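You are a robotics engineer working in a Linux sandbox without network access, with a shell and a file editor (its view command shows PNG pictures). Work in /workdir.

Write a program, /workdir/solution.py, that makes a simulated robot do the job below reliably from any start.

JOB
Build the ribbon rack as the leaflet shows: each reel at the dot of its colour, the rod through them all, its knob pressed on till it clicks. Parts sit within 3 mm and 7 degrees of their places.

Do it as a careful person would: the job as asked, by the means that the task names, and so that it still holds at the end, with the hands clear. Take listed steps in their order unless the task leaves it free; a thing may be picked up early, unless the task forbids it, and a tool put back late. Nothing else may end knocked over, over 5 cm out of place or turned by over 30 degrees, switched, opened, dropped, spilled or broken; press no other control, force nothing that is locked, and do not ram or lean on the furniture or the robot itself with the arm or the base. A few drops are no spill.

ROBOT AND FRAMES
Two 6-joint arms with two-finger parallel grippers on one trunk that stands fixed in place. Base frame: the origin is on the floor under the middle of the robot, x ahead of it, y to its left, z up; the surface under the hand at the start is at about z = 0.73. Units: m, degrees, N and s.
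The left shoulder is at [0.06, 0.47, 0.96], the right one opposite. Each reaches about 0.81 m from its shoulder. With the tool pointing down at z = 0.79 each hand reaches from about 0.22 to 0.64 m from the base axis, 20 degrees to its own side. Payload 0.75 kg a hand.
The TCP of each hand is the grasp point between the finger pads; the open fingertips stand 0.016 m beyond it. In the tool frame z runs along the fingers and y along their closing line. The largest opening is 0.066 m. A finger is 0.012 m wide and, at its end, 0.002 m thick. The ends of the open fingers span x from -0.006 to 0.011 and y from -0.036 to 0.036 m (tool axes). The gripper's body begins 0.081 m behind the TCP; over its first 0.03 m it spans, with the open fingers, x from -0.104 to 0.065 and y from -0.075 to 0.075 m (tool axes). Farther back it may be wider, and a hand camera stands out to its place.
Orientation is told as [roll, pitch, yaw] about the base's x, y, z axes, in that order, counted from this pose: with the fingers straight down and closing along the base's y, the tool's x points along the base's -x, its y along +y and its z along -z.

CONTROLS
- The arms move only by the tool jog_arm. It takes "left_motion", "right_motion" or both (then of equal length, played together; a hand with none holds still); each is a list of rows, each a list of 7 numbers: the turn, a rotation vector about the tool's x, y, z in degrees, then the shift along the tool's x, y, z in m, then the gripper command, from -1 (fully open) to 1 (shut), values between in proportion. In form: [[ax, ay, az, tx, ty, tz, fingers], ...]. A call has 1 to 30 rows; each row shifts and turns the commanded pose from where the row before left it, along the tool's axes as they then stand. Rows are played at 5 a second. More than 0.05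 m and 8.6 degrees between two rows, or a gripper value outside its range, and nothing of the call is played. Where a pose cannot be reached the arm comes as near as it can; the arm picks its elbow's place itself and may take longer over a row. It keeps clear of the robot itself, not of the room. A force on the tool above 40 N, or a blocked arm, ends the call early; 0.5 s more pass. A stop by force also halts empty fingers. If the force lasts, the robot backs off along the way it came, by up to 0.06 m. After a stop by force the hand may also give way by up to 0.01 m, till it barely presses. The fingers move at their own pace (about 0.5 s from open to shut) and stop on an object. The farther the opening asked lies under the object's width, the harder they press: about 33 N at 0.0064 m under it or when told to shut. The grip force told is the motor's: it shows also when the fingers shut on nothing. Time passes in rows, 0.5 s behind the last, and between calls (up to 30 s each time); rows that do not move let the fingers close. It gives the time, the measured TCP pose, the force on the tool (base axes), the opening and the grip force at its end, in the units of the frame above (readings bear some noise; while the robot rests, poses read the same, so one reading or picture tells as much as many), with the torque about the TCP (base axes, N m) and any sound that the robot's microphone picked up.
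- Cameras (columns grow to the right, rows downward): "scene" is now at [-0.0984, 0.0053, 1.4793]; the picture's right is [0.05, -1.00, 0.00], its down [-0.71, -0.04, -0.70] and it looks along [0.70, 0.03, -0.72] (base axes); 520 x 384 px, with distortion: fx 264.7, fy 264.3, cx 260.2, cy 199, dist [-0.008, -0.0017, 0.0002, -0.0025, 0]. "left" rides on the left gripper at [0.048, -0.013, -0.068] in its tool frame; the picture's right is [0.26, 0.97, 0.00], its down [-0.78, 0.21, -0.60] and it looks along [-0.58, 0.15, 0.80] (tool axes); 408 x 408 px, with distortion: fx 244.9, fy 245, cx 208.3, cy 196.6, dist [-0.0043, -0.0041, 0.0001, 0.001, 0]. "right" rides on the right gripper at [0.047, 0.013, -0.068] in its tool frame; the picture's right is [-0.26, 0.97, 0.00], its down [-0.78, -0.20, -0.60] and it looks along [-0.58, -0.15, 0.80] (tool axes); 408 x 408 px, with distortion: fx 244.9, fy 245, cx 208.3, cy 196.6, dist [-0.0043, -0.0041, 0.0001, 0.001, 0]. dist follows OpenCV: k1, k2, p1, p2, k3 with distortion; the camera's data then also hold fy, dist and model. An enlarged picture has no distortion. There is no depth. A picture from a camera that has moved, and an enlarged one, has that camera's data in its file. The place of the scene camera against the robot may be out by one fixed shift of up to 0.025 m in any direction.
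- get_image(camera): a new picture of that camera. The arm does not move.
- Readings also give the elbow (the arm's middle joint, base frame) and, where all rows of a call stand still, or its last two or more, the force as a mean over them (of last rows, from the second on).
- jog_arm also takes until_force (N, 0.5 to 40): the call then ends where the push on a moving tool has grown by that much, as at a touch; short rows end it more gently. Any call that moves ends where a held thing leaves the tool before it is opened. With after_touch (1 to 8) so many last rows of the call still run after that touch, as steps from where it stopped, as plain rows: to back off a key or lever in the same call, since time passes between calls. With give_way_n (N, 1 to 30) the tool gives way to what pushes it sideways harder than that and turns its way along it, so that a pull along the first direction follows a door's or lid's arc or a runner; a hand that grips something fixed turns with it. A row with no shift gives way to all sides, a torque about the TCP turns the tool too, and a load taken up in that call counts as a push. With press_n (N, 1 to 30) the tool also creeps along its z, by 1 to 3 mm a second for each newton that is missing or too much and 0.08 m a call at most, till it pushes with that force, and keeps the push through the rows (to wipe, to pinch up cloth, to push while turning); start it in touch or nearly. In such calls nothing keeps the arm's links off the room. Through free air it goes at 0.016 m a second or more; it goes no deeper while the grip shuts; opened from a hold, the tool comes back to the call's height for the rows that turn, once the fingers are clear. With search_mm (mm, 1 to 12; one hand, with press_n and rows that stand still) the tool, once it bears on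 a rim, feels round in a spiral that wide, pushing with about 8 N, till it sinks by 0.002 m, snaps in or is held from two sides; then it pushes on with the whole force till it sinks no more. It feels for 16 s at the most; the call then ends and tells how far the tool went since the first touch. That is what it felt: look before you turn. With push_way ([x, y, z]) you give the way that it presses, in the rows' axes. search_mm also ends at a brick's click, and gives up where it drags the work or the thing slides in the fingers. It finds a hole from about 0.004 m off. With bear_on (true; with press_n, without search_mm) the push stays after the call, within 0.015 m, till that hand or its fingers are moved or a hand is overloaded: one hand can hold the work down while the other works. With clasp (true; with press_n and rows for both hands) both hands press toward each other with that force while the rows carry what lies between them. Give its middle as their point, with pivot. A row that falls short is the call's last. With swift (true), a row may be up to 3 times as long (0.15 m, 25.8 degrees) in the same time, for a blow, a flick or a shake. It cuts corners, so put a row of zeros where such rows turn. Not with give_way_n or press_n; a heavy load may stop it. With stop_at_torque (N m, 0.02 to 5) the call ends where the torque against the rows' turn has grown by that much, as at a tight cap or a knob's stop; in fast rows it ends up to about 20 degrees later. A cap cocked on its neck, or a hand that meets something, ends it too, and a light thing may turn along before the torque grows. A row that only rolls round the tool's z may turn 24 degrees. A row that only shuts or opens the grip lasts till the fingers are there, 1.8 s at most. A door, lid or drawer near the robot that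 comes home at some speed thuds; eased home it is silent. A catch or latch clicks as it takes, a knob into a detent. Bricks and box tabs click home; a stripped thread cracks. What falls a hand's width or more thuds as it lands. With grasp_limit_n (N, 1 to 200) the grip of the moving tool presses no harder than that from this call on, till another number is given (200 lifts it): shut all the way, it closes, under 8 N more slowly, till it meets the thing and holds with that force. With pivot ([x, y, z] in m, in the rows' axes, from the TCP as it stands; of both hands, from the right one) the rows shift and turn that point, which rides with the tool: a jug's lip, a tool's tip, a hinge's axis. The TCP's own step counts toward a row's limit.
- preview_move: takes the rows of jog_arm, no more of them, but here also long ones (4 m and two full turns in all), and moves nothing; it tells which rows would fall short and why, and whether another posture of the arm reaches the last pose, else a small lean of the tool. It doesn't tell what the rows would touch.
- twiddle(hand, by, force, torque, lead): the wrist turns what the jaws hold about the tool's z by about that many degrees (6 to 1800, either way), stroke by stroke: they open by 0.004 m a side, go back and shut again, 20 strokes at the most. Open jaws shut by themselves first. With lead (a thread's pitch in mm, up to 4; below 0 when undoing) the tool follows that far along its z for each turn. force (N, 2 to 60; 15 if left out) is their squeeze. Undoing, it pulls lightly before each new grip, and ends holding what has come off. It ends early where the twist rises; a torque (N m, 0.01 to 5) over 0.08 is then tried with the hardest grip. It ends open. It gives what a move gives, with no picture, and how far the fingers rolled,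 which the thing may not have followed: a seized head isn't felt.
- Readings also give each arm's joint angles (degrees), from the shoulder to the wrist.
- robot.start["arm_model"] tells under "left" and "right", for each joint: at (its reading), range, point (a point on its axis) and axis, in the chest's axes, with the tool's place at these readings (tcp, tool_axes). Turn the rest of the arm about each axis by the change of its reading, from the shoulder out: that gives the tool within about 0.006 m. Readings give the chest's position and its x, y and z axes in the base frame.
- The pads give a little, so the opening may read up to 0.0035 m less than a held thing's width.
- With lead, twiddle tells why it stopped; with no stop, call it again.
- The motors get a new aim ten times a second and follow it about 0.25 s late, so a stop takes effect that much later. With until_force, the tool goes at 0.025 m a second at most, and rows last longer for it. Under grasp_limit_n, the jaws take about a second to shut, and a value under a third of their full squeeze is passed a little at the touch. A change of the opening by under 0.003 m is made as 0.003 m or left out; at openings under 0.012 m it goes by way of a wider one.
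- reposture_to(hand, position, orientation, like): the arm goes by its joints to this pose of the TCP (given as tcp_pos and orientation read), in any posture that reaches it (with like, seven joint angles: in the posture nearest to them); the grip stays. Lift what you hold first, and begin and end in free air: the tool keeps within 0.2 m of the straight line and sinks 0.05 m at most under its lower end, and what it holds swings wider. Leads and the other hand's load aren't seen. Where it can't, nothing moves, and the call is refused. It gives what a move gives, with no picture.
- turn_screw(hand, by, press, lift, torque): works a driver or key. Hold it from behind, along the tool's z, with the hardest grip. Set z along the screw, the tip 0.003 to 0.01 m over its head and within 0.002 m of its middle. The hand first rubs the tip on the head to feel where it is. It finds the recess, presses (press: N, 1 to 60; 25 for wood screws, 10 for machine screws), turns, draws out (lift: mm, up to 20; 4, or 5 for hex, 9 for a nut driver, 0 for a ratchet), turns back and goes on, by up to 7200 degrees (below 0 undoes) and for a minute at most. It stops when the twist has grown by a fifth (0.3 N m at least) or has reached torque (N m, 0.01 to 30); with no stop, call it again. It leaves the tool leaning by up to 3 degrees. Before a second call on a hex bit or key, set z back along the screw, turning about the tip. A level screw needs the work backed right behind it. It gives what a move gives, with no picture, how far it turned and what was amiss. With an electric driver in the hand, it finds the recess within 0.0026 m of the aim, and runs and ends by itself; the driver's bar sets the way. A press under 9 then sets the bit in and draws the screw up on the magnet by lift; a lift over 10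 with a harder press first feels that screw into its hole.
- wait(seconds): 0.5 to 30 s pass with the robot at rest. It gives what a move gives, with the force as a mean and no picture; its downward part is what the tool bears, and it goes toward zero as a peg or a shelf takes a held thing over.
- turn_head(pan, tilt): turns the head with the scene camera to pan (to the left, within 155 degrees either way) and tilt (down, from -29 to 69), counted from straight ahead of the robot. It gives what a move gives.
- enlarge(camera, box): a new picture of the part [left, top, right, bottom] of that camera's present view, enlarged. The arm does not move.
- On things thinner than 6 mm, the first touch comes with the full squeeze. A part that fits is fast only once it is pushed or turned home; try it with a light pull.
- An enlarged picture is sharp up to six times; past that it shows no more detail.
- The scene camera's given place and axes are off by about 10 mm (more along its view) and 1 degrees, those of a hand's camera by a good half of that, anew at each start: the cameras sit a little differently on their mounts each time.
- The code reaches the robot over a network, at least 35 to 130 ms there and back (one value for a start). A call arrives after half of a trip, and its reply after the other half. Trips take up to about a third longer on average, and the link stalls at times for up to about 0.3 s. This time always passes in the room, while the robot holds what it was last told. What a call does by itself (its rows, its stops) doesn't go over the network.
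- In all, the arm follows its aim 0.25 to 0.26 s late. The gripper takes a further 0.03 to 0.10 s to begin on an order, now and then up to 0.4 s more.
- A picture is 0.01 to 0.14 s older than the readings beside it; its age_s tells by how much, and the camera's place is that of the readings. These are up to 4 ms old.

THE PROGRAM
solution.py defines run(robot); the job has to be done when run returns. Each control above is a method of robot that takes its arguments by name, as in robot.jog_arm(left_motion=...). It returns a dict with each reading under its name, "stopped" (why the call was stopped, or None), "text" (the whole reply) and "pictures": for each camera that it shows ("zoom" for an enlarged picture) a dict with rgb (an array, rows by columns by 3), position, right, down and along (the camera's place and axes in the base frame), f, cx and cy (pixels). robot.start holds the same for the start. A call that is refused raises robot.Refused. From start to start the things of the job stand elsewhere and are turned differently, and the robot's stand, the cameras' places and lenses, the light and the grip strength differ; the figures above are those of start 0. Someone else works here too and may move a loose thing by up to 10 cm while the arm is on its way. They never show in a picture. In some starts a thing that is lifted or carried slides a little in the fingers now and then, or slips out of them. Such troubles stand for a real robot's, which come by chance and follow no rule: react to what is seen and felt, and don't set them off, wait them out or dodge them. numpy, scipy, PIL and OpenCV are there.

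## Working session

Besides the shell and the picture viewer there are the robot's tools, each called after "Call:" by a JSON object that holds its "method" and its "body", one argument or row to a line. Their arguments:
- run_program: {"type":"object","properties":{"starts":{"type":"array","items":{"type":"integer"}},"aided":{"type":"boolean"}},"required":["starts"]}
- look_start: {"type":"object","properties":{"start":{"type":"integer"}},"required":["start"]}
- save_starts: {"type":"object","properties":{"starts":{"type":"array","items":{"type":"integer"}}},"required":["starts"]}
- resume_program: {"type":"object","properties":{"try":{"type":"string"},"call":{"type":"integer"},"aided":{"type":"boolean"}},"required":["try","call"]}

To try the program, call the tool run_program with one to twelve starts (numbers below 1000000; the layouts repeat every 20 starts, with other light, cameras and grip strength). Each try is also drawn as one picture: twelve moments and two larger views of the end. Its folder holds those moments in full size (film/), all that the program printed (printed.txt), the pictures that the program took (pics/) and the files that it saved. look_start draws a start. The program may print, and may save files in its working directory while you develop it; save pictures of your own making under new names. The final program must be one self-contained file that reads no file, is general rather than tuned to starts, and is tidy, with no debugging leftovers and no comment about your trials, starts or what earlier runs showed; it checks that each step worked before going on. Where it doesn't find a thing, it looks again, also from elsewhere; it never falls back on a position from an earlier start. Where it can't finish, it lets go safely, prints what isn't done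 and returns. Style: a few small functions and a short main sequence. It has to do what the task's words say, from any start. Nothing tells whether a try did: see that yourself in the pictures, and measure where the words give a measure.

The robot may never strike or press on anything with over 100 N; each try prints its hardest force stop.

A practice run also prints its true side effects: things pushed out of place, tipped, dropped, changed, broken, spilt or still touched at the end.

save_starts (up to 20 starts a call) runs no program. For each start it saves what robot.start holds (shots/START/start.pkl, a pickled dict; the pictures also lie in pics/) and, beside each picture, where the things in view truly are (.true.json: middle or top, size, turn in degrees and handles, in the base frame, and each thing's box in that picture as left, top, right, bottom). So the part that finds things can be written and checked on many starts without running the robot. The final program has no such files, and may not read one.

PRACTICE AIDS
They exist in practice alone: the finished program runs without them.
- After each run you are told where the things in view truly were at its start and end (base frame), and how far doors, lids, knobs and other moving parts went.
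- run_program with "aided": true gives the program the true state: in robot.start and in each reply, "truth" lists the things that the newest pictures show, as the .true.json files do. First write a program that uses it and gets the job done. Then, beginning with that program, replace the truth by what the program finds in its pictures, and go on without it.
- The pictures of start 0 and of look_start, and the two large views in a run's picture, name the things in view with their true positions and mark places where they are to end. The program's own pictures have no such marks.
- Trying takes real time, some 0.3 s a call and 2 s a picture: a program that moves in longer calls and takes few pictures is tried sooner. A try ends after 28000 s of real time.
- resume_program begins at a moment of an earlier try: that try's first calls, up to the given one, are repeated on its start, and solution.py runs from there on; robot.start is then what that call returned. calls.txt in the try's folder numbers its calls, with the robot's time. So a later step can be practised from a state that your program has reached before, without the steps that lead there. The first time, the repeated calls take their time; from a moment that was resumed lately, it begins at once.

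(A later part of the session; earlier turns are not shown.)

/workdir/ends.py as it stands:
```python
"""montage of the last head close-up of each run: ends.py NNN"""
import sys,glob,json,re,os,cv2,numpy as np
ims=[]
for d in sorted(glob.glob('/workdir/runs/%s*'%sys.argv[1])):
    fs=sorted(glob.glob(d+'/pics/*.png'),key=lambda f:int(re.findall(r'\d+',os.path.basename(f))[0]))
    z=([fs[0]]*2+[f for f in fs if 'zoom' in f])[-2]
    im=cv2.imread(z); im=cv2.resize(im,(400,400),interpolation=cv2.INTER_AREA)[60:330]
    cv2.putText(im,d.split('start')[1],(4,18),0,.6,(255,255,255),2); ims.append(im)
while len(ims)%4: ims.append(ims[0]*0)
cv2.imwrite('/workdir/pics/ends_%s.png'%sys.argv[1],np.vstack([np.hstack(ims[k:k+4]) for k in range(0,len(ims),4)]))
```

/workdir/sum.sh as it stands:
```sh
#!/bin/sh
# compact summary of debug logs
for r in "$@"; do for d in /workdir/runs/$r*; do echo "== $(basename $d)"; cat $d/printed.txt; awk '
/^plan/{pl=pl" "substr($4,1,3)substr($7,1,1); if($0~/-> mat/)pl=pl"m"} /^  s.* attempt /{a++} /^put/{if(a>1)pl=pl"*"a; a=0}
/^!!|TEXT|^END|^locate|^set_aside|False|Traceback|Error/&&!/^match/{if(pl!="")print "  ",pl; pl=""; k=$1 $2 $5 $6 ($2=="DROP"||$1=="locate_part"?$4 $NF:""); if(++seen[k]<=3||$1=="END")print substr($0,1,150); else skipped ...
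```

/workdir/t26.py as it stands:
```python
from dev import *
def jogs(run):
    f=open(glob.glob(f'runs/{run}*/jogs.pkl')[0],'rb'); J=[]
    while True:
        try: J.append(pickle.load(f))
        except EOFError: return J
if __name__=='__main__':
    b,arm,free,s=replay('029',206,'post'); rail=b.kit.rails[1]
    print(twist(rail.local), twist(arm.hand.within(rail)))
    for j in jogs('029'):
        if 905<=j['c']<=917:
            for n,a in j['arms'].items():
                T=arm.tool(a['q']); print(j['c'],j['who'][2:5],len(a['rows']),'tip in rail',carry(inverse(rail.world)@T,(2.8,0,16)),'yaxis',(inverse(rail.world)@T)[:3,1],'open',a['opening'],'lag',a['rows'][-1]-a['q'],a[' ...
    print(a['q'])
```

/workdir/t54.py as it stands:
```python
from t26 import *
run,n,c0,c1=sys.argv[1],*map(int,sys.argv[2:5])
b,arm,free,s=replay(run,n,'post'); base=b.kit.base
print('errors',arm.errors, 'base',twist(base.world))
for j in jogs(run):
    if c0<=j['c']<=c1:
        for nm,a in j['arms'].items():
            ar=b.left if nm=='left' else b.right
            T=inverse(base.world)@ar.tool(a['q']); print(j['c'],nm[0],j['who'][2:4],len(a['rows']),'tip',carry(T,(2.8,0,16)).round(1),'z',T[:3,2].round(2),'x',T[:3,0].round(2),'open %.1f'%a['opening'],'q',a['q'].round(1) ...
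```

Call:
{"method": "run_program", "body": {
  "starts": [254,255,256,257,259,260,262,263,265,270,271,272]
}}

```text
start 254: the program ran to its end; ended at 1185 s after 961 calls; force stops 0; side effects: none; picture: runs/060_start254/film.png
truly, at the start (base frame, m): ribbon rack base middle [0.505, 0.017, 0.759], turned -93.0 degrees; rack end middle [0.358, -0.307, 0.766], turned -90.0 degrees; rack end middle [0.359, -0.397, 0.766], turned -90.0 degrees; rack divider middle [0.523, -0.257, 0.766], turned -90.0 degrees; rack divider middle [0.523, -0.305, 0.766], turned -90.0 degrees; rack divider middle [0.523, -0.353, 0.766], turned -90.0 degrees; rack divider middle [0.524, -0.401, 0.766], turned -90.0 degrees; rack divider middle [0.524, -0.449, 0.766], turned -90.0 degrees; ribbon reel middle [0.385, 0.248, 0.767], turned 0.0 degrees; ribbon reel middle [0.51, 0.173, 0.767], turned 0.0 degrees; ribbon reel middle [0.384, 0.323, 0.767], turned 0.0 degrees; ribbon reel middle [0.509, 0.323, 0.767], turned 0.0 degrees; ribbon reel middle [0.385, 0.173, 0.767], turned 0.0 degrees; ribbon reel middle [0.51, 0.248, 0.767], turned 0.0 degrees; reel rod middle [0.376, -0.058, 0.755], turned -180.0 degrees; guide rail middle [0.329, -0.058, 0.75], turned -90.0 degrees
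truly, at the end (base frame, m): ribbon rack base middle [0.476, -0.041, 0.759], turned -90.0 degrees; rack end middle [0.477, 0.061, 0.786], turned 89.0 degrees; rack end middle [0.476, -0.143, 0.786], turned -91.0 degrees; rack divider middle [0.476, 0.028, 0.786], turned -90.0 degrees; rack divider middle [0.476, -0.007, 0.786], turned -90.0 degrees; rack divider middle [0.476, -0.041, 0.786], turned -90.0 degrees; rack divider middle [0.476, -0.075, 0.786], turned -90.0 degrees; rack divider middle [0.476, -0.108, 0.786], turned -90.0 degrees; ribbon reel middle [0.477, 0.043, 0.799], turned 180.0 degrees; ribbon reel middle [0.477, 0.011, 0.799], turned 0.0 degrees; ribbon reel middle [0.477, -0.024, 0.799], turned 0.0 degrees; ribbon reel middle [0.475, -0.058, 0.799], turned 0.0 degrees; ribbon reel middle [0.476, -0.092, 0.799], turned 0.0 degrees; ribbon reel middle [0.475, -0.123, 0.799], turned 0.0 degrees; reel rod middle [0.476, -0.042, 0.798], turned 179.0 degrees; guide rail middle [0.527, -0.04, 0.787], turned -90.0 degrees

start 255: the program ran to its end; ended at 1408 s after 1093 calls; force stops 0; side effects: none; picture: runs/060_start255/film.png
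truly, at the start (base frame, m): ribbon rack base middle [0.553, -0.004, 0.759], turned -87.0 degrees; rack end middle [0.403, -0.303, 0.766], turned -89.0 degrees; rack end middle [0.404, -0.393, 0.766], turned -89.0 degrees; rack divider middle [0.567, -0.252, 0.766], turned -89.0 degrees; rack divider middle [0.568, -0.3, 0.766], turned -89.0 degrees; rack divider middle [0.569, -0.348, 0.766], turned -89.0 degrees; rack divider middle [0.569, -0.396, 0.766], turned -89.0 degrees; rack divider middle [0.57, -0.444, 0.766], turned -89.0 degrees; ribbon reel middle [0.426, 0.252, 0.767], turned 1.0 degrees; ribbon reel middle [0.552, 0.178, 0.767], turned 1.0 degrees; ribbon reel middle [0.425, 0.327, 0.767], turned 1.0 degrees; ribbon reel middle [0.55, 0.328, 0.767], turned 1.0 degrees; ribbon reel middle [0.427, 0.177, 0.767], turned 1.0 degrees; ribbon reel middle [0.551, 0.253, 0.767], turned 1.0 degrees; reel rod middle [0.419, -0.054, 0.755], turned -179.0 degrees; guide rail middle [0.372, -0.054, 0.75], turned -89.0 degrees
truly, at the end (base frame, m): ribbon rack base middle [0.523, -0.04, 0.759], turned -89.0 degrees; rack end middle [0.522, 0.062, 0.786], turned -90.0 degrees; rack end middle [0.524, -0.142, 0.786], turned -90.0 degrees; rack divider middle [0.522, 0.029, 0.786], turned -89.0 degrees; rack divider middle [0.523, -0.006, 0.786], turned -89.0 degrees; rack divider middle [0.523, -0.039, 0.786], turned -90.0 degrees; rack divider middle [0.524, -0.074, 0.786], turned -89.0 degrees; rack divider middle [0.524, -0.108, 0.786], turned -89.0 degrees; ribbon reel middle [0.521, 0.045, 0.799], turned 1.0 degrees; ribbon reel middle [0.523, 0.012, 0.799], turned 1.0 degrees; ribbon reel middle [0.524, -0.024, 0.799], turned 1.0 degrees; ribbon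 reel middle [0.524, -0.056, 0.799], turned 0.0 degrees; ribbon reel middle [0.523, -0.089, 0.799], turned 1.0 degrees; ribbon reel middle [0.524, -0.124, 0.799], turned 1.0 degrees; reel rod middle [0.523, -0.041, 0.798], turned -179.0 degrees; guide rail middle [0.573, -0.04, 0.787], turned -90.0 degrees

start 256: the program ran to its end; ended at 1046 s after 854 calls; force stops 0; side effects: none; picture: runs/060_start256/film.png
truly, at the start (base frame, m): ribbon rack base middle [0.478, -0.038, 0.759], turned -89.0 degrees; rack end middle [0.358, -0.29, 0.766], turned -89.0 degrees; rack end middle [0.36, -0.38, 0.766], turned -89.0 degrees; rack divider middle [0.522, -0.237, 0.766], turned -89.0 degrees; rack divider middle [0.523, -0.285, 0.766], turned -89.0 degrees; rack divider middle [0.524, -0.333, 0.766], turned -89.0 degrees; rack divider middle [0.525, -0.381, 0.766], turned -89.0 degrees; rack divider middle [0.526, -0.429, 0.766], turned -89.0 degrees; ribbon reel middle [0.376, 0.265, 0.767], turned 1.0 degrees; ribbon reel middle [0.503, 0.193, 0.767], turned 1.0 degrees; ribbon reel middle [0.375, 0.34, 0.767], turned 1.0 degrees; ribbon reel middle [0.5, 0.343, 0.767], turned 1.0 degrees; ribbon reel middle [0.378, 0.19, 0.767], turned 1.0 degrees; ribbon reel middle [0.501, 0.268, 0.767], turned 1.0 degrees; reel rod middle [0.372, -0.041, 0.755], turned -179.0 degrees; guide rail middle [0.325, -0.041, 0.75], turned -89.0 degrees
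truly, at the end (base frame, m): ribbon rack base middle [0.478, -0.038, 0.759], turned -89.0 degrees; rack end middle [0.476, 0.064, 0.786], turned 91.0 degrees; rack end middle [0.48, -0.14, 0.786], turned -89.0 degrees; rack divider middle [0.476, 0.03, 0.786], turned -89.0 degrees; rack divider middle [0.477, -0.004, 0.786], turned -89.0 degrees; rack divider middle [0.478, -0.038, 0.786], turned -89.0 degrees; rack divider middle [0.479, -0.072, 0.786], turned -89.0 degrees; rack divider middle [0.48, -0.106, 0.786], turned -89.0 degrees; ribbon reel middle [0.477, 0.047, 0.799], turned -179.0 degrees; ribbon reel middle [0.477, 0.013, 0.799], turned 1.0 degrees; ribbon reel middle [0.478, -0.021, 0.799], turned 1.0 degrees; ribbon reel middle [0.478, -0.055, 0.799], turned 1.0 degrees; ribbon reel middle [0.479, -0.089, 0.799], turned 1.0 degrees; ribbon reel middle [0.479, -0.122, 0.799], turned 1.0 degrees; reel rod middle [0.477, -0.039, 0.798], turned -179.0 degrees; guide rail middle [0.528, -0.036, 0.787], turned -89.0 degrees

start 257: the program ran to its end; ended at 1283 s after 995 calls; force stops 1, the hardest at 40 N; side effects: none; picture: runs/060_start257/film.png
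truly, at the start (base frame, m): ribbon rack base middle [0.487, 0.054, 0.759], turned -89.0 degrees; rack end middle [0.365, -0.198, 0.766], turned -89.0 degrees; rack end middle [0.367, -0.288, 0.766], turned -89.0 degrees; rack divider middle [0.53, -0.146, 0.766], turned -89.0 degrees; rack divider middle [0.53, -0.194, 0.766], turned -89.0 degrees; rack divider middle [0.531, -0.242, 0.766], turned -89.0 degrees; rack divider middle [0.532, -0.29, 0.766], turned -89.0 degrees; rack divider middle [0.532, -0.338, 0.766], turned -89.0 degrees; ribbon reel middle [0.387, 0.357, 0.767], turned 1.0 degrees; ribbon reel middle [0.513, 0.284, 0.767], turned 1.0 degrees; ribbon reel middle [0.386, 0.432, 0.767], turned 1.0 degrees; ribbon reel middle [0.511, 0.434, 0.767], turned 1.0 degrees; ribbon reel middle [0.388, 0.282, 0.767], turned 1.0 degrees; ribbon reel middle [0.512, 0.359, 0.767], turned 1.0 degrees; reel rod middle [0.381, 0.051, 0.755], turned -179.0 degrees; guide rail middle [0.334, 0.052, 0.75], turned -89.0 degrees
truly, at the end (base frame, m): ribbon rack base middle [0.486, 0.054, 0.759], turned -89.0 degrees; rack end middle [0.485, 0.156, 0.786], turned -90.0 degrees; rack end middle [0.487, -0.048, 0.786], turned 91.0 degrees; rack divider middle [0.485, 0.122, 0.786], turned -89.0 degrees; rack divider middle [0.485, 0.088, 0.786], turned -89.0 degrees; rack divider middle [0.485, 0.054, 0.786], turned -89.0 degrees; rack divider middle [0.486, 0.02, 0.786], turned -89.0 degrees; rack divider middle [0.486, -0.014, 0.786], turned -89.0 degrees; ribbon reel middle [0.485, 0.139, 0.799], turned -179.0 degrees; ribbon reel middle [0.485, 0.103, 0.799], turned 0.0 degrees; ribbon reel middle [0.485, 0.071, 0.799], turned -179.0 degrees; ribbon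 reel middle [0.487, 0.037, 0.799], turned 1.0 degrees; ribbon reel middle [0.486, 0.005, 0.799], turned 1.0 degrees; ribbon reel middle [0.486, -0.03, 0.799], turned 1.0 degrees; reel rod middle [0.486, 0.052, 0.798], turned -179.0 degrees; guide rail middle [0.535, 0.055, 0.787], turned -89.0 degrees

start 259: the program ran to its end; ended at 1495 s after 1091 calls; force stops 0; side effects: none; picture: runs/060_start259/film.png
truly, at the start (base frame, m): ribbon rack base middle [0.549, 0.09, 0.759], turned 102.0 degrees; rack end middle [0.409, -0.196, 0.766], turned -89.0 degrees; rack end middle [0.41, -0.286, 0.766], turned -89.0 degrees; rack divider middle [0.573, -0.143, 0.766], turned -89.0 degrees; rack divider middle [0.573, -0.191, 0.766], turned -89.0 degrees; rack divider middle [0.574, -0.239, 0.766], turned -89.0 degrees; rack divider middle [0.575, -0.287, 0.766], turned -89.0 degrees; rack divider middle [0.575, -0.335, 0.766], turned -89.0 degrees; ribbon reel middle [0.431, 0.36, 0.767], turned 1.0 degrees; ribbon reel middle [0.557, 0.286, 0.767], turned 1.0 degrees; ribbon reel middle [0.43, 0.435, 0.767], turned 1.0 degrees; ribbon reel middle [0.555, 0.436, 0.767], turned 1.0 degrees; ribbon reel middle [0.432, 0.285, 0.767], turned 1.0 degrees; ribbon reel middle [0.556, 0.361, 0.767], turned 1.0 degrees; reel rod middle [0.424, 0.054, 0.755], turned -179.0 degrees; guide rail middle [0.377, 0.054, 0.75], turned -89.0 degrees
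truly, at the end (base frame, m): ribbon rack base middle [0.529, 0.076, 0.759], turned 95.0 degrees; rack end middle [0.52, 0.178, 0.786], turned -86.0 degrees; rack end middle [0.537, -0.026, 0.786], turned 95.0 degrees; rack divider middle [0.524, 0.144, 0.786], turned -86.0 degrees; rack divider middle [0.526, 0.11, 0.786], turned -85.0 degrees; rack divider middle [0.529, 0.076, 0.786], turned -86.0 degrees; rack divider middle [0.532, 0.042, 0.786], turned -86.0 degrees; rack divider middle [0.534, 0.008, 0.786], turned -85.0 degrees; ribbon reel middle [0.536, -0.009, 0.799], turned 4.0 degrees; ribbon reel middle [0.532, 0.025, 0.799], turned 5.0 degrees; ribbon reel middle [0.529, 0.058, 0.799], turned 5.0 degrees; ribbon reel middle [0.528, 0.093, 0.799], turned 5.0 degrees; ribbon reel middle [0.524, 0.126, 0.799], turned 5.0 degrees; ribbon reel middle [0.521, 0.159, 0.799], turned 5.0 degrees; reel rod middle [0.529, 0.078, 0.798], turned -175.0 degrees; guide rail middle [0.578, 0.08, 0.787], turned -85.0 degrees

start 260: the program ran to its end; ended at 1188 s after 922 calls; force stops 0; side effects: none; picture: runs/060_start260/film.png
truly, at the start (base frame, m): ribbon rack base middle [0.581, 0.029, 0.759], turned -94.0 degrees; rack end middle [0.402, -0.253, 0.766], turned -90.0 degrees; rack end middle [0.401, -0.343, 0.766], turned -90.0 degrees; rack divider middle [0.567, -0.204, 0.766], turned -90.0 degrees; rack divider middle [0.567, -0.252, 0.766], turned -90.0 degrees; rack divider middle [0.566, -0.3, 0.766], turned -90.0 degrees; rack divider middle [0.566, -0.348, 0.766], turned -90.0 degrees; rack divider middle [0.566, -0.396, 0.766], turned -90.0 degrees; ribbon reel middle [0.435, 0.302, 0.767], turned 0.0 degrees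; ribbon reel middle [0.56, 0.226, 0.767], turned 0.0 degrees; ribbon reel middle [0.436, 0.377, 0.767], turned 0.0 degrees; ribbon reel middle [0.561, 0.376, 0.767], turned 0.0 degrees; ribbon reel middle [0.435, 0.227, 0.767], turned 0.0 degrees; ribbon reel middle [0.56, 0.301, 0.767], turned 0.0 degrees; reel rod middle [0.423, -0.004, 0.755], turned 180.0 degrees; guide rail middle [0.376, -0.003, 0.75], turned -90.0 degrees
truly, at the end (base frame, m): ribbon rack base middle [0.534, 0.015, 0.759], turned -89.0 degrees; rack end middle [0.533, 0.117, 0.786], turned -89.0 degrees; rack end middle [0.536, -0.087, 0.786], turned 91.0 degrees; rack divider middle [0.533, 0.084, 0.786], turned -89.0 degrees; rack divider middle [0.534, 0.049, 0.786], turned -89.0 degrees; rack divider middle [0.534, 0.016, 0.786], turned -89.0 degrees; rack divider middle [0.535, -0.019, 0.786], turned -89.0 degrees; rack divider middle [0.535, -0.053, 0.786], turned -89.0 degrees; ribbon reel middle [0.532, 0.1, 0.799], turned 1.0 degrees; ribbon reel middle [0.534, 0.067, 0.799], turned 1.0 degrees; ribbon reel middle [0.534, 0.032, 0.799], turned 1.0 degrees; ribbon reel middle [0.533, -0.001, 0.799], turned 1.0 degrees; ribbon reel middle [0.534, -0.036, 0.799], turned 1.0 degrees; ribbon reel middle [0.536, -0.07, 0.799], turned 1.0 degrees; reel rod middle [0.534, 0.014, 0.798], turned -179.0 degrees; guide rail middle [0.584, 0.016, 0.787], turned -89.0 degrees

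start 262: the program ran to its end; ended at 1118 s after 869 calls; force stops 0; side effects: none; picture: runs/060_start262/film.png
truly, at the start (base frame, m): ribbon rack base middle [0.479, -0.001, 0.759], turned -89.0 degrees; rack end middle [0.359, -0.253, 0.766], turned -89.0 degrees; rack end middle [0.361, -0.343, 0.766], turned -89.0 degrees; rack divider middle [0.523, -0.2, 0.766], turned -89.0 degrees; rack divider middle [0.524, -0.248, 0.766], turned -89.0 degrees; rack divider middle [0.525, -0.296, 0.766], turned -89.0 degrees; rack divider middle [0.526, -0.344, 0.766], turned -89.0 degrees; rack divider middle [0.527, -0.392, 0.766], turned -89.0 degrees; ribbon reel middle [0.377, 0.302, 0.767], turned 1.0 degrees; ribbon reel middle [0.504, 0.23, 0.767], turned 1.0 degrees; ribbon reel middle [0.376, 0.377, 0.767], turned 1.0 degrees; ribbon reel middle [0.501, 0.38, 0.767], turned 1.0 degrees; ribbon reel middle [0.379, 0.227, 0.767], turned 1.0 degrees; ribbon reel middle [0.502, 0.305, 0.767], turned 1.0 degrees; reel rod middle [0.373, -0.004, 0.755], turned -179.0 degrees; guide rail middle [0.326, -0.004, 0.75], turned -89.0 degrees
truly, at the end (base frame, m): ribbon rack base middle [0.478, 0.0, 0.759], turned -89.0 degrees; rack end middle [0.476, 0.102, 0.786], turned -88.0 degrees; rack end middle [0.481, -0.102, 0.786], turned -88.0 degrees; rack divider middle [0.477, 0.068, 0.786], turned -89.0 degrees; rack divider middle [0.478, 0.034, 0.786], turned -89.0 degrees; rack divider middle [0.479, 0.001, 0.786], turned -89.0 degrees; rack divider middle [0.48, -0.034, 0.786], turned -89.0 degrees; rack divider middle [0.48, -0.068, 0.786], turned -89.0 degrees; ribbon reel middle [0.477, 0.085, 0.799], turned -179.0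 degrees; ribbon reel middle [0.476, 0.051, 0.799], turned 1.0 degrees; ribbon reel middle [0.479, 0.016, 0.799], turned -179.0 degrees; ribbon reel middle [0.478, -0.016, 0.799], turned 1.0 degrees; ribbon reel middle [0.479, -0.052, 0.799], turned 1.0 degrees; ribbon reel middle [0.479, -0.083, 0.799], turned 1.0 degrees; reel rod middle [0.479, -0.001, 0.798], turned -179.0 degrees; guide rail middle [0.528, 0.002, 0.787], turned -89.0 degrees

start 263: the program ran to its end; ended at 1385 s after 1111 calls; force stops 0; side effects: none; picture: runs/060_start263/film.png
truly, at the start (base frame, m): ribbon rack base middle [0.547, -0.148, 0.759], turned 88.0 degrees; rack end middle [0.392, -0.369, 0.766], turned -90.0 degrees; rack end middle [0.392, -0.459, 0.766], turned -90.0 degrees; rack divider middle [0.557, -0.319, 0.766], turned -90.0 degrees; rack divider middle [0.557, -0.367, 0.766], turned -90.0 degrees; rack divider middle [0.557, -0.415, 0.766], turned -90.0 degrees; rack divider middle [0.557, -0.463, 0.766], turned -90.0 degrees; rack divider middle [0.557, -0.511, 0.766], turned -90.0 degrees; ribbon reel middle [0.422, 0.186, 0.767], turned 0.0 degrees; ribbon reel middle [0.547, 0.111, 0.767], turned 0.0 degrees; ribbon reel middle [0.422, 0.261, 0.767], turned 0.0 degrees; ribbon reel middle [0.547, 0.261, 0.767], turned 0.0 degrees; ribbon reel middle [0.422, 0.111, 0.767], turned 0.0 degrees; ribbon reel middle [0.547, 0.186, 0.767], turned 0.0 degrees; reel rod middle [0.411, -0.12, 0.755], turned 180.0 degrees; guide rail middle [0.364, -0.119, 0.75], turned -90.0 degrees
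truly, at the end (base frame, m): ribbon rack base middle [0.516, -0.133, 0.759], turned 89.0 degrees; rack end middle [0.518, -0.031, 0.786], turned -91.0 degrees; rack end middle [0.515, -0.235, 0.786], turned -91.0 degrees; rack divider middle [0.517, -0.065, 0.786], turned -91.0 degrees; rack divider middle [0.517, -0.099, 0.786], turned -91.0 degrees; rack divider middle [0.516, -0.133, 0.786], turned -91.0 degrees; rack divider middle [0.516, -0.167, 0.786], turned -91.0 degrees; rack divider middle [0.515, -0.201, 0.786], turned -91.0 degrees; ribbon reel middle [0.516, -0.218, 0.799], turned -1.0 degrees; ribbon reel middle [0.515, -0.184, 0.799], turned -4.0 degrees; ribbon reel middle [0.516, -0.15, 0.799], turned -1.0 degrees; ribbon reel middle [0.516, -0.116, 0.799], turned -1.0 degrees; ribbon reel middle [0.516, -0.082, 0.799], turned 179.0 degrees; ribbon reel middle [0.518, -0.049, 0.799], turned -1.0 degrees; reel rod middle [0.516, -0.132, 0.798], turned 179.0 degrees; guide rail middle [0.566, -0.135, 0.787], turned -91.0 degrees

start 265: the program ran to its end; ended at 1189 s after 900 calls; force stops 0; side effects: none; picture: runs/060_start265/film.png
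truly, at the start (base frame, m): ribbon rack base middle [0.524, 0.048, 0.759], turned -94.0 degrees; rack end middle [0.361, -0.268, 0.766], turned -88.0 degrees; rack end middle [0.364, -0.358, 0.766], turned -88.0 degrees; rack divider middle [0.524, -0.212, 0.766], turned -88.0 degrees; rack divider middle [0.525, -0.26, 0.766], turned -88.0 degrees; rack divider middle [0.527, -0.308, 0.766], turned -88.0 degrees; rack divider middle [0.529, -0.356, 0.766], turned -88.0 degrees; rack divider middle [0.531, -0.404, 0.766], turned -88.0 degrees; ribbon reel middle [0.37, 0.287, 0.767], turned 2.0 degrees; ribbon reel middle [0.497, 0.217, 0.767], turned 2.0 degrees; ribbon reel middle [0.367, 0.362, 0.767], turned 2.0 degrees; ribbon reel middle [0.492, 0.367, 0.767], turned 2.0 degrees; ribbon reel middle [0.372, 0.212, 0.767], turned 2.0 degrees; ribbon reel middle [0.495, 0.292, 0.767], turned 2.0 degrees; reel rod middle [0.371, -0.019, 0.755], turned -178.0 degrees; guide rail middle [0.324, -0.02, 0.75], turned -88.0 degrees
truly, at the end (base frame, m): ribbon rack base middle [0.483, 0.004, 0.759], turned -88.0 degrees; rack end middle [0.479, 0.106, 0.786], turned -88.0 degrees; rack end middle [0.487, -0.098, 0.786], turned -88.0 degrees; rack divider middle [0.48, 0.072, 0.786], turned -87.0 degrees; rack divider middle [0.482, 0.038, 0.786], turned -88.0 degrees; rack divider middle [0.484, 0.004, 0.786], turned -88.0 degrees; rack divider middle [0.485, -0.03, 0.786], turned -88.0 degrees; rack divider middle [0.486, -0.064, 0.786], turned -88.0 degrees; ribbon reel middle [0.48, 0.089, 0.799], turned -178.0 degrees; ribbon reel middle [0.481, 0.055, 0.799], turned 2.0 degrees; ribbon reel middle [0.483, 0.019, 0.799], turned -177.0 degrees; ribbon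 reel middle [0.485, -0.014, 0.799], turned 2.0 degrees; ribbon reel middle [0.486, -0.047, 0.799], turned 2.0 degrees; ribbon reel middle [0.486, -0.081, 0.799], turned 2.0 degrees; reel rod middle [0.483, 0.003, 0.798], turned -177.0 degrees; guide rail middle [0.533, 0.004, 0.787], turned -88.0 degrees

start 270: the program ran to its end; ended at 1219 s after 906 calls; force stops 0; side effects: none; picture: runs/060_start270/film.png
truly, at the start (base frame, m): ribbon rack base middle [0.479, -0.012, 0.759], turned -89.0 degrees; rack end middle [0.358, -0.264, 0.766], turned -89.0 degrees; rack end middle [0.359, -0.354, 0.766], turned -89.0 degrees; rack divider middle [0.522, -0.212, 0.766], turned -89.0 degrees; rack divider middle [0.523, -0.26, 0.766], turned -89.0 degrees; rack divider middle [0.523, -0.308, 0.766], turned -89.0 degrees; rack divider middle [0.524, -0.356, 0.766], turned -89.0 degrees; rack divider middle [0.525, -0.404, 0.766], turned -89.0 degrees; ribbon reel middle [0.378, 0.291, 0.767], turned 1.0 degrees; ribbon reel middle [0.504, 0.218, 0.767], turned 1.0 degrees; ribbon reel middle [0.377, 0.366, 0.767], turned 1.0 degrees; ribbon reel middle [0.502, 0.368, 0.767], turned 1.0 degrees; ribbon reel middle [0.379, 0.216, 0.767], turned 1.0 degrees; ribbon reel middle [0.503, 0.293, 0.767], turned 1.0 degrees; reel rod middle [0.373, -0.015, 0.755], turned -179.0 degrees; guide rail middle [0.326, -0.015, 0.75], turned -89.0 degrees
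truly, at the end (base frame, m): ribbon rack base middle [0.479, -0.012, 0.759], turned -89.0 degrees; rack end middle [0.477, 0.09, 0.786], turned 90.0 degrees; rack end middle [0.48, -0.114, 0.786], turned 90.0 degrees; rack divider middle [0.477, 0.056, 0.786], turned -89.0 degrees; rack divider middle [0.478, 0.022, 0.786], turned -89.0 degrees; rack divider middle [0.478, -0.012, 0.786], turned -89.0 degrees; rack divider middle [0.479, -0.046, 0.786], turned -89.0 degrees; rack divider middle [0.48, -0.08, 0.786], turned -89.0 degrees; ribbon reel middle [0.477, 0.073, 0.799], turned -179.0 degrees; ribbon reel middle [0.479, 0.038, 0.799], turned 1.0 degrees; ribbon reel middle [0.479, 0.004, 0.799], turned -179.0 degrees; ribbon reel middle [0.479, -0.03, 0.799], turned 1.0 degrees; ribbon reel middle [0.48, -0.063, 0.799], turned 1.0 degrees; ribbon reel middle [0.479, -0.098, 0.799], turned 1.0 degrees; reel rod middle [0.478, -0.014, 0.798], turned -179.0 degrees; guide rail middle [0.529, -0.012, 0.787], turned -89.0 degrees

start 271: the program ran to its end; ended at 1183 s after 955 calls; force stops 0; side effects: none; picture: runs/060_start271/film.png
truly, at the start (base frame, m): ribbon rack base middle [0.531, -0.115, 0.759], turned -91.0 degrees; rack end middle [0.4, -0.362, 0.766], turned -91.0 degrees; rack end middle [0.398, -0.452, 0.766], turned -91.0 degrees; rack divider middle [0.566, -0.316, 0.766], turned -91.0 degrees; rack divider middle [0.565, -0.364, 0.766], turned -91.0 degrees; rack divider middle [0.564, -0.412, 0.766], turned -91.0 degrees; rack divider middle [0.562, -0.46, 0.766], turned -91.0 degrees; rack divider middle [0.561, -0.508, 0.766], turned -91.0 degrees; ribbon reel middle [0.442, 0.192, 0.767], turned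 -1.0 degrees; ribbon reel middle [0.565, 0.115, 0.767], turned -1.0 degrees; ribbon reel middle [0.444, 0.267, 0.767], turned -1.0 degrees; ribbon reel middle [0.569, 0.264, 0.767], turned -1.0 degrees; ribbon reel middle [0.44, 0.117, 0.767], turned -1.0 degrees; ribbon reel middle [0.567, 0.189, 0.767], turned -1.0 degrees; reel rod middle [0.425, -0.113, 0.755], turned 179.0 degrees; guide rail middle [0.378, -0.111, 0.75], turned -91.0 degrees
truly, at the end (base frame, m): ribbon rack base middle [0.531, -0.115, 0.759], turned -91.0 degrees; rack end middle [0.533, -0.013, 0.786], turned -91.0 degrees; rack end middle [0.529, -0.217, 0.786], turned -91.0 degrees; rack divider middle [0.532, -0.047, 0.786], turned -91.0 degrees; rack divider middle [0.532, -0.081, 0.786], turned -91.0 degrees; rack divider middle [0.531, -0.115, 0.786], turned -91.0 degrees; rack divider middle [0.53, -0.149, 0.786], turned -91.0 degrees; rack divider middle [0.53, -0.183, 0.786], turned -91.0 degrees; ribbon reel middle [0.532, -0.03, 0.799], turned -1.0 degrees; ribbon reel middle [0.533, -0.064, 0.799], turned -1.0 degrees; ribbon reel middle [0.532, -0.099, 0.799], turned -1.0 degrees; ribbon reel middle [0.531, -0.131, 0.799], turned -1.0 degrees; ribbon reel middle [0.53, -0.165, 0.799], turned 179.0 degrees; ribbon reel middle [0.53, -0.199, 0.799], turned 179.0 degrees; reel rod middle [0.531, -0.117, 0.798], turned 179.0 degrees; guide rail middle [0.581, -0.116, 0.787], turned -91.0 degrees

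start 272: the program ran to its end; ended at 1206 s after 945 calls; force stops 0; side effects: none; picture: runs/060_start272/film.png
truly, at the start (base frame, m): ribbon rack base middle [0.504, 0.027, 0.759], turned -102.0 degrees; rack end middle [0.34, -0.226, 0.766], turned -91.0 degrees; rack end middle [0.338, -0.316, 0.766], turned -91.0 degrees; rack divider middle [0.505, -0.178, 0.766], turned -91.0 degrees; rack divider middle [0.505, -0.226, 0.766], turned -91.0 degrees; rack divider middle [0.504, -0.274, 0.766], turned -91.0 degrees; rack divider middle [0.503, -0.322, 0.766], turned -91.0 degrees; rack divider middle [0.502, -0.37, 0.766], turned -91.0 degrees; ribbon reel middle [0.377, 0.329, 0.767], turned -1.0 degrees; ribbon reel middle [0.501, 0.252, 0.767], turned -1.0 degrees; ribbon reel middle [0.379, 0.404, 0.767], turned -1.0 degrees; ribbon reel middle [0.504, 0.402, 0.767], turned -1.0 degrees; ribbon reel middle [0.376, 0.254, 0.767], turned -1.0 degrees; ribbon reel middle [0.502, 0.327, 0.767], turned -1.0 degrees; reel rod middle [0.362, 0.023, 0.755], turned 179.0 degrees; guide rail middle [0.315, 0.025, 0.75], turned -91.0 degrees
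truly, at the end (base frame, m): ribbon rack base middle [0.466, 0.028, 0.759], turned -92.0 degrees; rack end middle [0.471, 0.129, 0.786], turned -92.0 degrees; rack end middle [0.462, -0.074, 0.786], turned 88.0 degrees; rack divider middle [0.469, 0.096, 0.786], turned -92.0 degrees; rack divider middle [0.468, 0.062, 0.786], turned -92.0 degrees; rack divider middle [0.466, 0.028, 0.786], turned -92.0 degrees; rack divider middle [0.465, -0.006, 0.786], turned -92.0 degrees; rack divider middle [0.464, -0.04, 0.786], turned -92.0 degrees; ribbon reel middle [0.469, 0.113, 0.799], turned 178.0 degrees; ribbon reel middle [0.469, 0.08, 0.799], turned -2.0 degrees; ribbon reel middle [0.466, 0.045, 0.799], turned 178.0 degrees; ribbon reel middle [0.466, 0.009, 0.799], turned -2.0 degrees; ribbon reel middle [0.463, -0.024, 0.799], turned -2.0 degrees; ribbon reel middle [0.462, -0.055, 0.799], turned -2.0 degrees; reel rod middle [0.466, 0.026, 0.798], turned 178.0 degrees; guide rail middle [0.515, 0.026, 0.787], turned -92.0 degrees
```

```bash
cd /workdir; grep -H -E '^!!|^locate_part|force|\*[3-9]' runs/060_*/log.txt | grep -v ' both ' | cut -c5-230; cat runs/060_*/printed.txt | head; ./sum.sh 060 | grep -E '\*' ; python3 ends.py 060; grep -n -B8 -A6 'TEXT.*force' runs/060_start257/log.txt | cut -c1-220
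```

```text
/060_start255/log.txt:!! put c612 1104s Missing reel
/060_start255/log.txt:locate_part c625 1140s reel base [  0.1 -15.5  59.8 102.1  -4.7 144.0] world middle [539.2 -54.8 798.8]
/060_start257/log.txt:   TEXT 407 stopped in row 1 (right hand): the force on the tool passed its limit at 40 N (the readings are from after the stop); the commanded pose is now the measured one
    endr endl endr divr divr divr divr divr reel reer reel reel reel reel reel rodr*2 knol
    rair*3 rair
    endr endl endr divr divl divr divr divr*2 divr reel reer reel reer reel
    reel*3 reel reel rodr knol*2
    reel reel reel reel reel reel rodr knol*2
    endr endl endr divr divl divr divl divr divl divr divl divr*2 reel reel reel reel reel reel rodlm rodl knolm knor
    rail*2 rail
    endr endl endr divr divl divr divl*2 divr divr divr reel reel reel reel reel reel rodr knol
    rail*2 rail
    endr endl endr*2 divr divl divr divr divr divr reel reel reel reel reel reel rodr knol
125-  s087 c375 lower_plate r 0.90 | hand 1.4/0.3 | grasp 0.3/0.3 (0.96 101) | base 0.0/0.1 (0.95 355) miss [ 4.6 -2.1 23.1  6.3 -7.1 -0.5]
126-  s088 c384 seated r 0.89 | hand 0.4/0.3 | grasp 0.3/0.2 (0.95 61) | base 0.2/0.0 (0.94 446) miss [ 0.4  0.4 -0.0  0.4  0.2 -0.0]
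127-  s089 c388 put r 0.87 | hand 0.6/0.1 | divider 0.1/0.5 (0.99 71) | base 0.1/0.0 (0.93 467)
128-put c388 755s [('divider', array([ 0.3,  0.4, -0.1, -0.1, -0.0, -0.1]))] base [53.6  0.1 -0.2]
129-plan c388 755s divider cost 5.6 right tilt 19 across 6 at [-2.8  0.0 46.0] -> base [  0.0 -68.0  20.0   0.0   0.0   0.0]
130-  s090 c391 approach l 0.87 | hand 0.4/0.1 | base 0.2/0.1 (0.99 249)
131-  s091 c392 approach r 1.00 | hand 2.6/0.7 | divider 0.1/0.2 (1.00 41) | base 0.0/0.0 (0.00 0)
132-  s092 c394 straddle r 0.99 | hand 1.2/0.2 | divider 0.2/0.3 (1.00 52) | base 0.0/0.0 (0.00 0)
133:   TEXT 407 stopped in row 1 (right hand): the force on the tool passed its limit at 40 N (the readings are from after the stop); the commanded pose is now the measured one
134-grasp c407 774s divider open 5.4 grip err [-2.7 -0.4 -1.2 -0.1 -0.3  0.1]
135-  s093 c408 take r 0.98 | hand 1.2/0.4 | divider 0.3/0.5 (0.92 39) | base 0.0/0.0 (0.00 0)
136-  s094 c414 attempt r 0.91 | hand 1.1/0.5 | grasp 2.1/2.3 (0.97 127) | base 0.2/0.1 (0.93 491) miss [-2.6 -3.1 70.5 -1.0 -3.4  0.5]
137-  s095 c417 lower_plate r 0.88 | hand 0.3/0.1 | grasp 0.3/0.2 (0.98 124) | base 0.2/0.1 (0.93 295) miss [ 2.2 -3.2 20.6  6.0 -6.8 -0.1]
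138-  s096 c426 seated r 0.87 | hand 0.5/0.1 | grasp 0.1/0.3 (0.93 69) | base 0.1/0.0 (0.93 336) miss [ 0.0  0.5 -0.0  0.1  0.2 -0.2]
139-  s097 c430 put r 0.91 | hand 0.6/0.1 | divider 0.3/0.3 (1.00 87) | base 0.0/0.0 (0.97 407)
```

View /workdir/pics/ends_060.png

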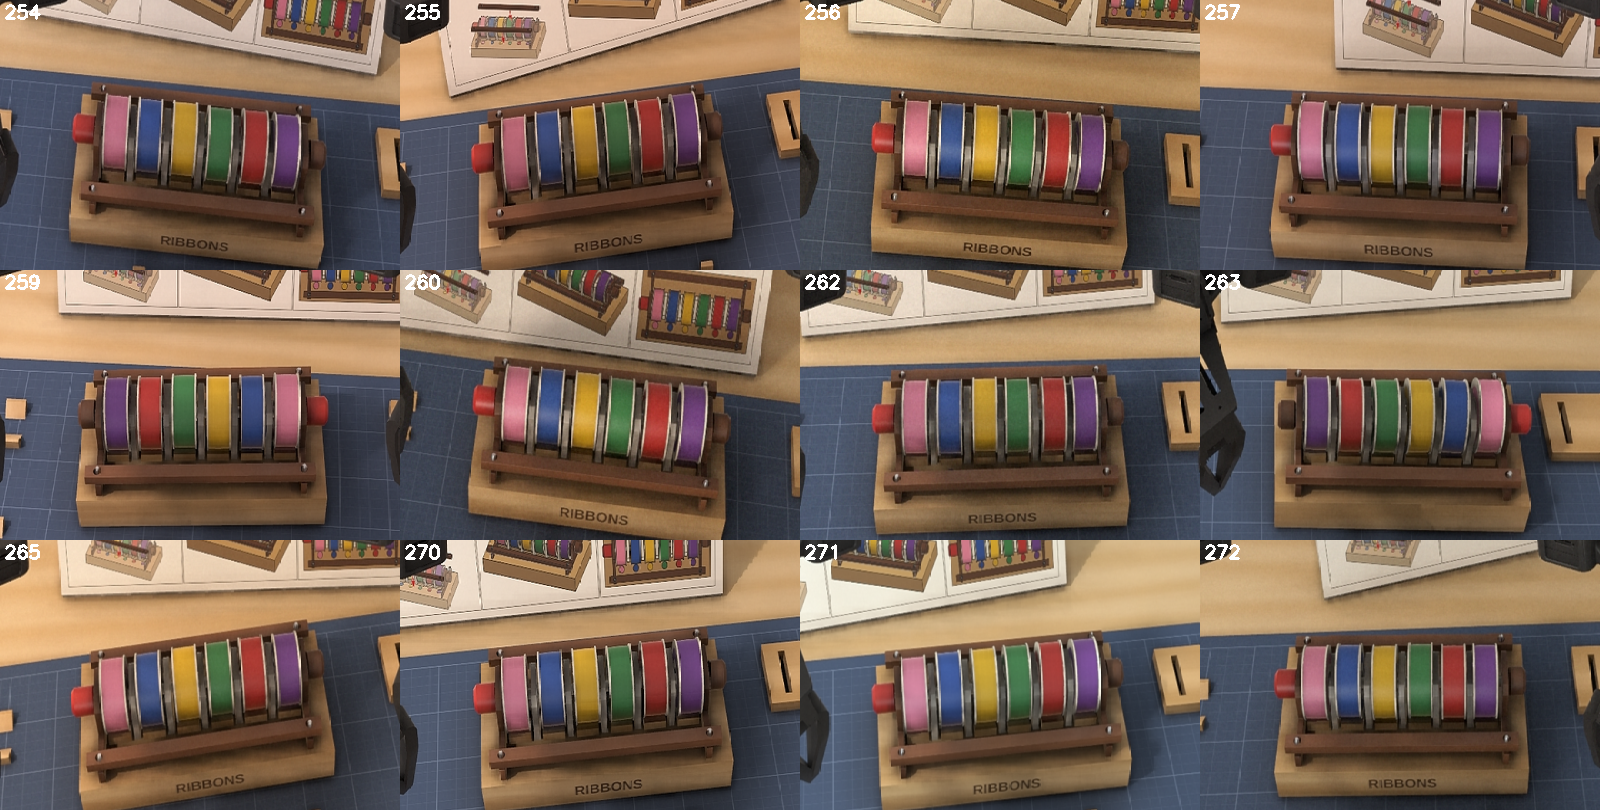

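```bash
cd /workdir && sed -n '/^plan.* rod /,/^put/p' runs/060_start254/log.txt | grep miss | sed -E 's/\| hand.*grasp/g/' | cut -c1-170; echo; sed -n '/^plan.* rail /,/^put/p' runs/060_start254/log.txt | grep -E 'miss|plan' | sed -E 's/\| hand.*grasp/g/' | cut -c1-170 | head -16; echo; grep -B14 -A2 '!! put' runs/060_start255/log.txt | sed -E 's/\| hand.*grasp/g/' | cut -c1-170; python3 t54.py 060_start257 92 396 407 | cut -c1-60,95-
```

```text
  s146 c649 attempt r 0.92 g 0.3/0.4 (0.71 303) | base 0.2/0.1 (0.95 87) miss [  -1.3 -259.9   16.2    0.7    0.2   -0.8]
  s148 c655 line_up_rod r 0.92 g 0.2/0.0 (0.77 365) | base 0.2/0.1 (0.97 302) miss [   1.2 -232.9    2.7    0.6    0.3   -0.1]
  s149 c659 line_up_rod r 0.93 g 0.1/1.2 (0.82 376) | base 0.0/0.0 (0.98 321) miss [  -1.5 -229.2    3.1    1.2   -0.4    0.6]
  s150 c663 line_up_rod r 0.92 g 0.3/0.2 (0.82 373) | base 0.0/0.0 (0.97 314) miss [   1.0 -230.5    2.1    0.4   -0.2   -0.1]
  s151 c669 line_up_rod r 0.92 g 0.3/0.3 (0.83 350) | base 0.0/0.0 (0.97 329) miss [  -0.3 -229.7   -0.5   -0.1    0.2   -0.4]
  s152 c674 line_up_rod r 0.93 g 0.1/0.1 (0.84 360) | base 0.0/0.0 (0.98 312) miss [  -0.5 -229.9    0.5    0.0    0.0   -0.0]
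  s153 c678 thread_rod r 0.80 g 0.1/0.1 (0.83 340) | base 0.0/0.0 (0.95 343) miss [   0.8 -222.5    0.5   -0.1   -0.1   -0.2]
  s154 c683 attempt r 0.92 g 0.1/0.8 (0.78 412) | base 0.1/0.0 (0.99 101) miss [  -0.5 -260.1   15.6   -0.6   -0.1   -0.0]
  s156 c688 line_up_rod r 0.87 g 0.3/0.9 (0.83 371) | base 0.1/0.1 (0.98 307) miss [  -1.5 -235.6    0.6    0.5   -0.2    0.5]
  s157 c697 line_up_rod r 0.87 g 0.3/0.1 (0.83 356) | base 0.0/0.0 (0.97 320) miss [  -0.9 -229.8    1.7    0.1    0.4   -0.2]
  s158 c701 thread_rod r 0.85 g 0.1/0.4 (0.81 340) | base 0.1/0.1 (0.98 354) miss [   1.7 -218.8    0.9   -0.5   -0.7   -0.3]
  s159 c707 thread_rod r 0.86 g 0.3/1.3 (0.83 333) | base 0.0/0.0 (0.98 386) miss [  -1.2 -182.1    2.8    1.3    0.0    0.4]
  s161 c715 thread_rod r 0.90 g 0.2/0.9 (0.75 244) | base 0.0/0.0 (0.98 380) miss [  -1.1 -145.1    1.7    0.7   -0.2   -0.0]
  s162 c721 thread_rod r 0.90 g 0.3/0.4 (0.68 193) | base 0.0/0.0 (0.99 415) miss [   0.1 -108.2    1.2    0.2   -0.1   -0.3]
  s163 c727 thread_rod r 0.88 g 0.1/0.7 (0.73 147) | base 0.1/0.0 (0.99 463) miss [ -1.8 -73.5   1.8   0.4  -0.1   0.4]
  s164 c733 thread_rod r 0.88 g 0.3/0.6 (0.69 87) | base 0.1/0.0 (0.98 549) miss [  0.3 -36.2   1.3   0.5   0.2  -0.2]
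  s165 c739 thread_rod r 0.83 g 0.3/0.8 (0.47 34) | base 0.1/0.0 (0.98 607) miss [ 0.2  0.9  1.4  0.5  0.0 -0.2]

plan c797 1574s rail cost 5.7 right tilt 14 across 12 at [ -0.0 -78.9  14.0] -> base [50.0  0.0 48.0  0.0  0.0  0.0]
  s183 c816 attempt r 0.83 g 0.9/0.5 (0.92 356) | base 1.2/0.0 (0.97 302) miss [-2.6 -4.0 52.0 -0.1  0.9 -0.2]
  s184 c821 lower_rail r 0.85 g 0.5/1.0 (0.96 460) | base 0.1/0.0 (0.97 624) miss [-0.6  0.1 18.9  0.1  0.9 -0.3]
  s185 c831 lower_rail r 0.85 g 0.2/0.3 (0.95 447) | base 0.0/0.0 (0.98 653) miss [-1.3 -0.6 14.4 -0.2  0.6  0.2]
  s186 c842 lower_rail r 0.84 g 0.2/0.6 (0.93 438) | base 0.0/0.0 (0.98 648) miss [ 1.0  2.9 10.8 -0.2 -0.5  0.2]
  s187 c846 attempt r 0.82 g 0.3/1.4 (0.93 348) | base 0.2/0.0 (0.97 308) miss [-0.2 -0.8 49.2 -0.3  0.3  0.6]
  s188 c851 lower_rail r 0.85 g 0.5/1.0 (0.97 472) | base 0.1/0.0 (0.98 644) miss [ 0.5  1.2 22.9  0.3 -0.3 -0.0]
  s189 c860 lower_rail r 0.85 g 0.0/0.5 (0.96 454) | base 0.0/0.0 (0.97 644) miss [-0.0  0.6 14.6 -0.1 -0.4  0.1]
  s190 c871 lower_rail r 0.84 g 0.2/0.6 (0.96 450) | base 0.1/0.0 (0.98 640) miss [ 1.6  2.3 10.8 -0.1 -0.7 -0.5]
  s191 c875 attempt r 0.82 g 0.4/1.4 (0.93 341) | base 0.1/0.0 (0.97 289) miss [ 0.1 -2.1 49.4 -0.3  0.8 -0.5]
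  s192 c880 lower_rail r 0.84 g 1.1/0.7 (0.98 458) | base 0.1/0.0 (0.98 611) miss [-0.2  1.1 19.5  0.1 -0.4 -0.1]
  s193 c889 lower_rail r 0.85 g 0.8/0.4 (0.97 458) | base 0.0/0.0 (0.97 646) miss [-0.5 -0.8 16.3 -0.3  0.4 -0.0]
  s194 c898 lower_rail r 0.83 g 1.6/0.9 (0.78 383) | base 0.0/0.0 (0.98 604) miss [0.2 1.0 0.6 0.2 0.0 0.1]
plan c902 1781s rail cost 4.2 right tilt 14 across 12 at [ -0.0 -40.9  14.0] -> base [-50.0   0.0  48.0   0.0   0.0   0.0]
  s200 c923 attempt r 0.86 g 1.0/0.5 (0.92 273) | base 0.3/0.0 (0.96 385) miss [-1.9 -2.5 51.4  0.0  0.7 -0.3]
  s201 c928 lower_rail r 0.85 g 0.8/0.0 (0.70 401) | base 0.1/0.0 (0.98 616) miss [-0.0 -0.9 20.0 -0.2  0.4 -0.4]

  s123 c561 seated r 0.82 g 0.2/0.5 (0.75 245) | base 0.1/0.0 (0.98 230) miss [0.7 1.9 1.6 0.4 0.0 0.0]
  s124 c565 put r 0.86 | hand 0.3/0.1 | reel 2.5/0.1 (0.83 235) | base 0.1/0.0 (0.99 376)
put c565 1020s [('reel', array([-0.9,  2.0, -0.4,  0.3, -0.1,  0.0]))] base [53.1 13.0 -0.1]
plan c565 1021s reel cost 6.1 left tilt 32 across 54 at [-0.0 -1.9  8.3] -> base [  0.0 -17.0  60.0   0.0   0.0   0.0]
  s125 c568 approach r 0.86 | hand 0.8/0.3 | base 0.4/0.1 (0.94 161)
  s126 c569 approach l 0.90 | hand 1.4/0.1 | reel 0.8/0.3 (0.93 215) | base 0.2/0.1 (1.00 39)
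  s127 c571 straddle l 0.88 | hand 0.4/0.1 | reel 0.2/0.3 (0.86 250) | base 0.1/0.0 (0.96 24)
grasp c584 1041s reel open 54.7 grip err [ 1.6 -1.3  0.6 -0.0  0.2 -0.0]
  s128 c585 take l 0.84 | hand 0.5/0.1 | reel 1.0/0.6 (0.82 264) | base 0.3/0.0 (0.95 20)
  s129 c591 attempt l 0.89 g 0.2/0.8 (0.85 511) | base 0.3/0.2 (0.97 366) miss [ 2.1  2.7 61.1  1.3  0.9  0.0]
  s130 c594 lower_reel l 0.82 g 0.1/0.5 (0.83 493) | base 0.0/0.0 (0.97 239) miss [ 0.8  1.9 46.3  0.6  0.3  0.2]
  s131 c604 lower_reel l 0.75 g 0.1/0.5 (0.69 293) | base 0.1/0.0 (0.94 250) miss [-2.6  2.3  6.2  1.3  1.0  0.3]
  s132 c608 seated l 0.72 g 0.1/0.1 (0.55 210) | base 0.0/0.0 (0.97 213) miss [ 3.0 -0.8  1.6 -0.5 -0.3 -0.0]
  s133 c612 put l 0.71 | hand 0.8/0.1 | reel 3.0/1.1 (0.36 209) | base 0.0/0.0 (0.96 342)
!! put c612 1104s Missing reel
  s134 c617 locate_part r 0.85 | hand 1.0/0.3
  s135 c621 locate_part l 0.84 | hand 1.0/0.1
errors [-0.05  0.43 -0.21  0.46 -0.71 -0.9  13.39 16.09  1.0   -0.    -0.     0.34]
396 r ['glide', 'settle'] 2 tip [  33.9 -392.    51.2] z [ 0.33] open 30.0 q [ 18.7  28.2 103.5 -11.5  30.7  27.2] lag [ 0.3 -0.2  0.1 -1.1  0.3  0.8] [0.9, 0.6, -0.9]
397 r ['glide', 'settle'] 2 tip [  34.4 -390.7   53.1] z [ 0.33] open 30.0 q [ 18.7  28.  103.5 -11.2  30.6  27.2] lag [ 0.2 -0.6 -0.3 -1.4  0.3  0.8] [1.4, 1.0, -1.3]
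398 r ['glide', 'settle'] 2 tip [  34.9 -391.8   53.4] z [ 0.34] open 30.0 q [ 18.8  28.  103.4 -11.9  30.7  27.3] lag [-0.3  0.1 -0.4 -0.7  0.2  0.7] [-0.1, 0.0, -0.3]
399 r ['glide', 'settle'] 2 tip [  34.5 -392.    51.6] z [ 0.33] open 30.0 q [ 18.8  28.3 103.4 -11.9  30.7  27.2] lag [-0.4  0.6 -0.2 -0.7  0.2  0.7] [-2.6, -1.1, 0.8]
400 r ['glide', 'settle'] 2 tip [  34.1 -391.7   51.5] z [ 0.33] open 30.0 q [ 18.7  28.2 103.4 -11.6  30.8  26.8] lag [-0.3 -0.3  0.2 -1.   0.2  1.1] [1.1, 0.8, -1.1]
401 r ['glide', 'straddle'] 4 tip [  40.2 -391.6   40.7] z [-0.33] open 30.0 q [ 18.6  30.4 102.2 -12.4  29.8  27.2] lag [-0.4  0.7 -0.1 -0.6 -0.4  1. ] [-1.2, 0.1, 0.4]
402 r ['glide', 'settle'] 2 tip [  38.9 -393.    37.3] z [ 0.34] open 30.0 q [ 18.7  30.6 102.9 -13.6  28.8  28.4] lag [-0.5  0.7 -0.   0.5  0.5 -0.1] [-0.1, -0.4, 0.5]
403 r ['glide', 'straddle'] 3 tip [  44.4 -391.    28.3] z [-0.34] open 30.0 q [ 18.6  32.5 101.4 -13.3  28.2  28.3] lag [-0.6  0.6 -0.3  0.2  0.1 -0.1] [-2.6, 0.2, 0.8]
404 r ['glide', 'settle'] 2 tip [  42.1 -391.4   26.1] z [ 0.33] open 30.0 q [ 18.6  32.6 101.5 -12.9  28.5  28.4] lag [-0.5 -0.2  0.5 -0.2 -0.   0.1] [1.1, 1.0, -0.8]
405 r ['glide', 'settle'] 2 tip [  42.2 -392.    28.3] z [ 0.33] open 30.0 q [ 18.5  32.3 101.7 -12.9  28.5  28.1] lag [-0.4 -0.6  0.3 -0.5 -0.2  0.3] [1.2, -0.1, -1.9]
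406 r ['glide', 'settle'] 2 tip [  43.6 -391.5   29.3] z [ 0.34] open 30.0 q [ 18.5  32.2 101.6 -12.9  28.3  28.2] lag [-0.4  0.1 -0.5 -0.4  0.   0.4] [-0.1, 0.4, 0.3]
407 r ['grasp', 'g'] 2 tip [  45.9 -394.    30.3] z [ 0.34 -open 5.4 q [ 18.2  32.3 101.4 -13.1  28.4  28.3] lag [-0.1  0.1 -0.2 -0.2 -0.1  0.3] [0.4, -0.2, 1.2]
```

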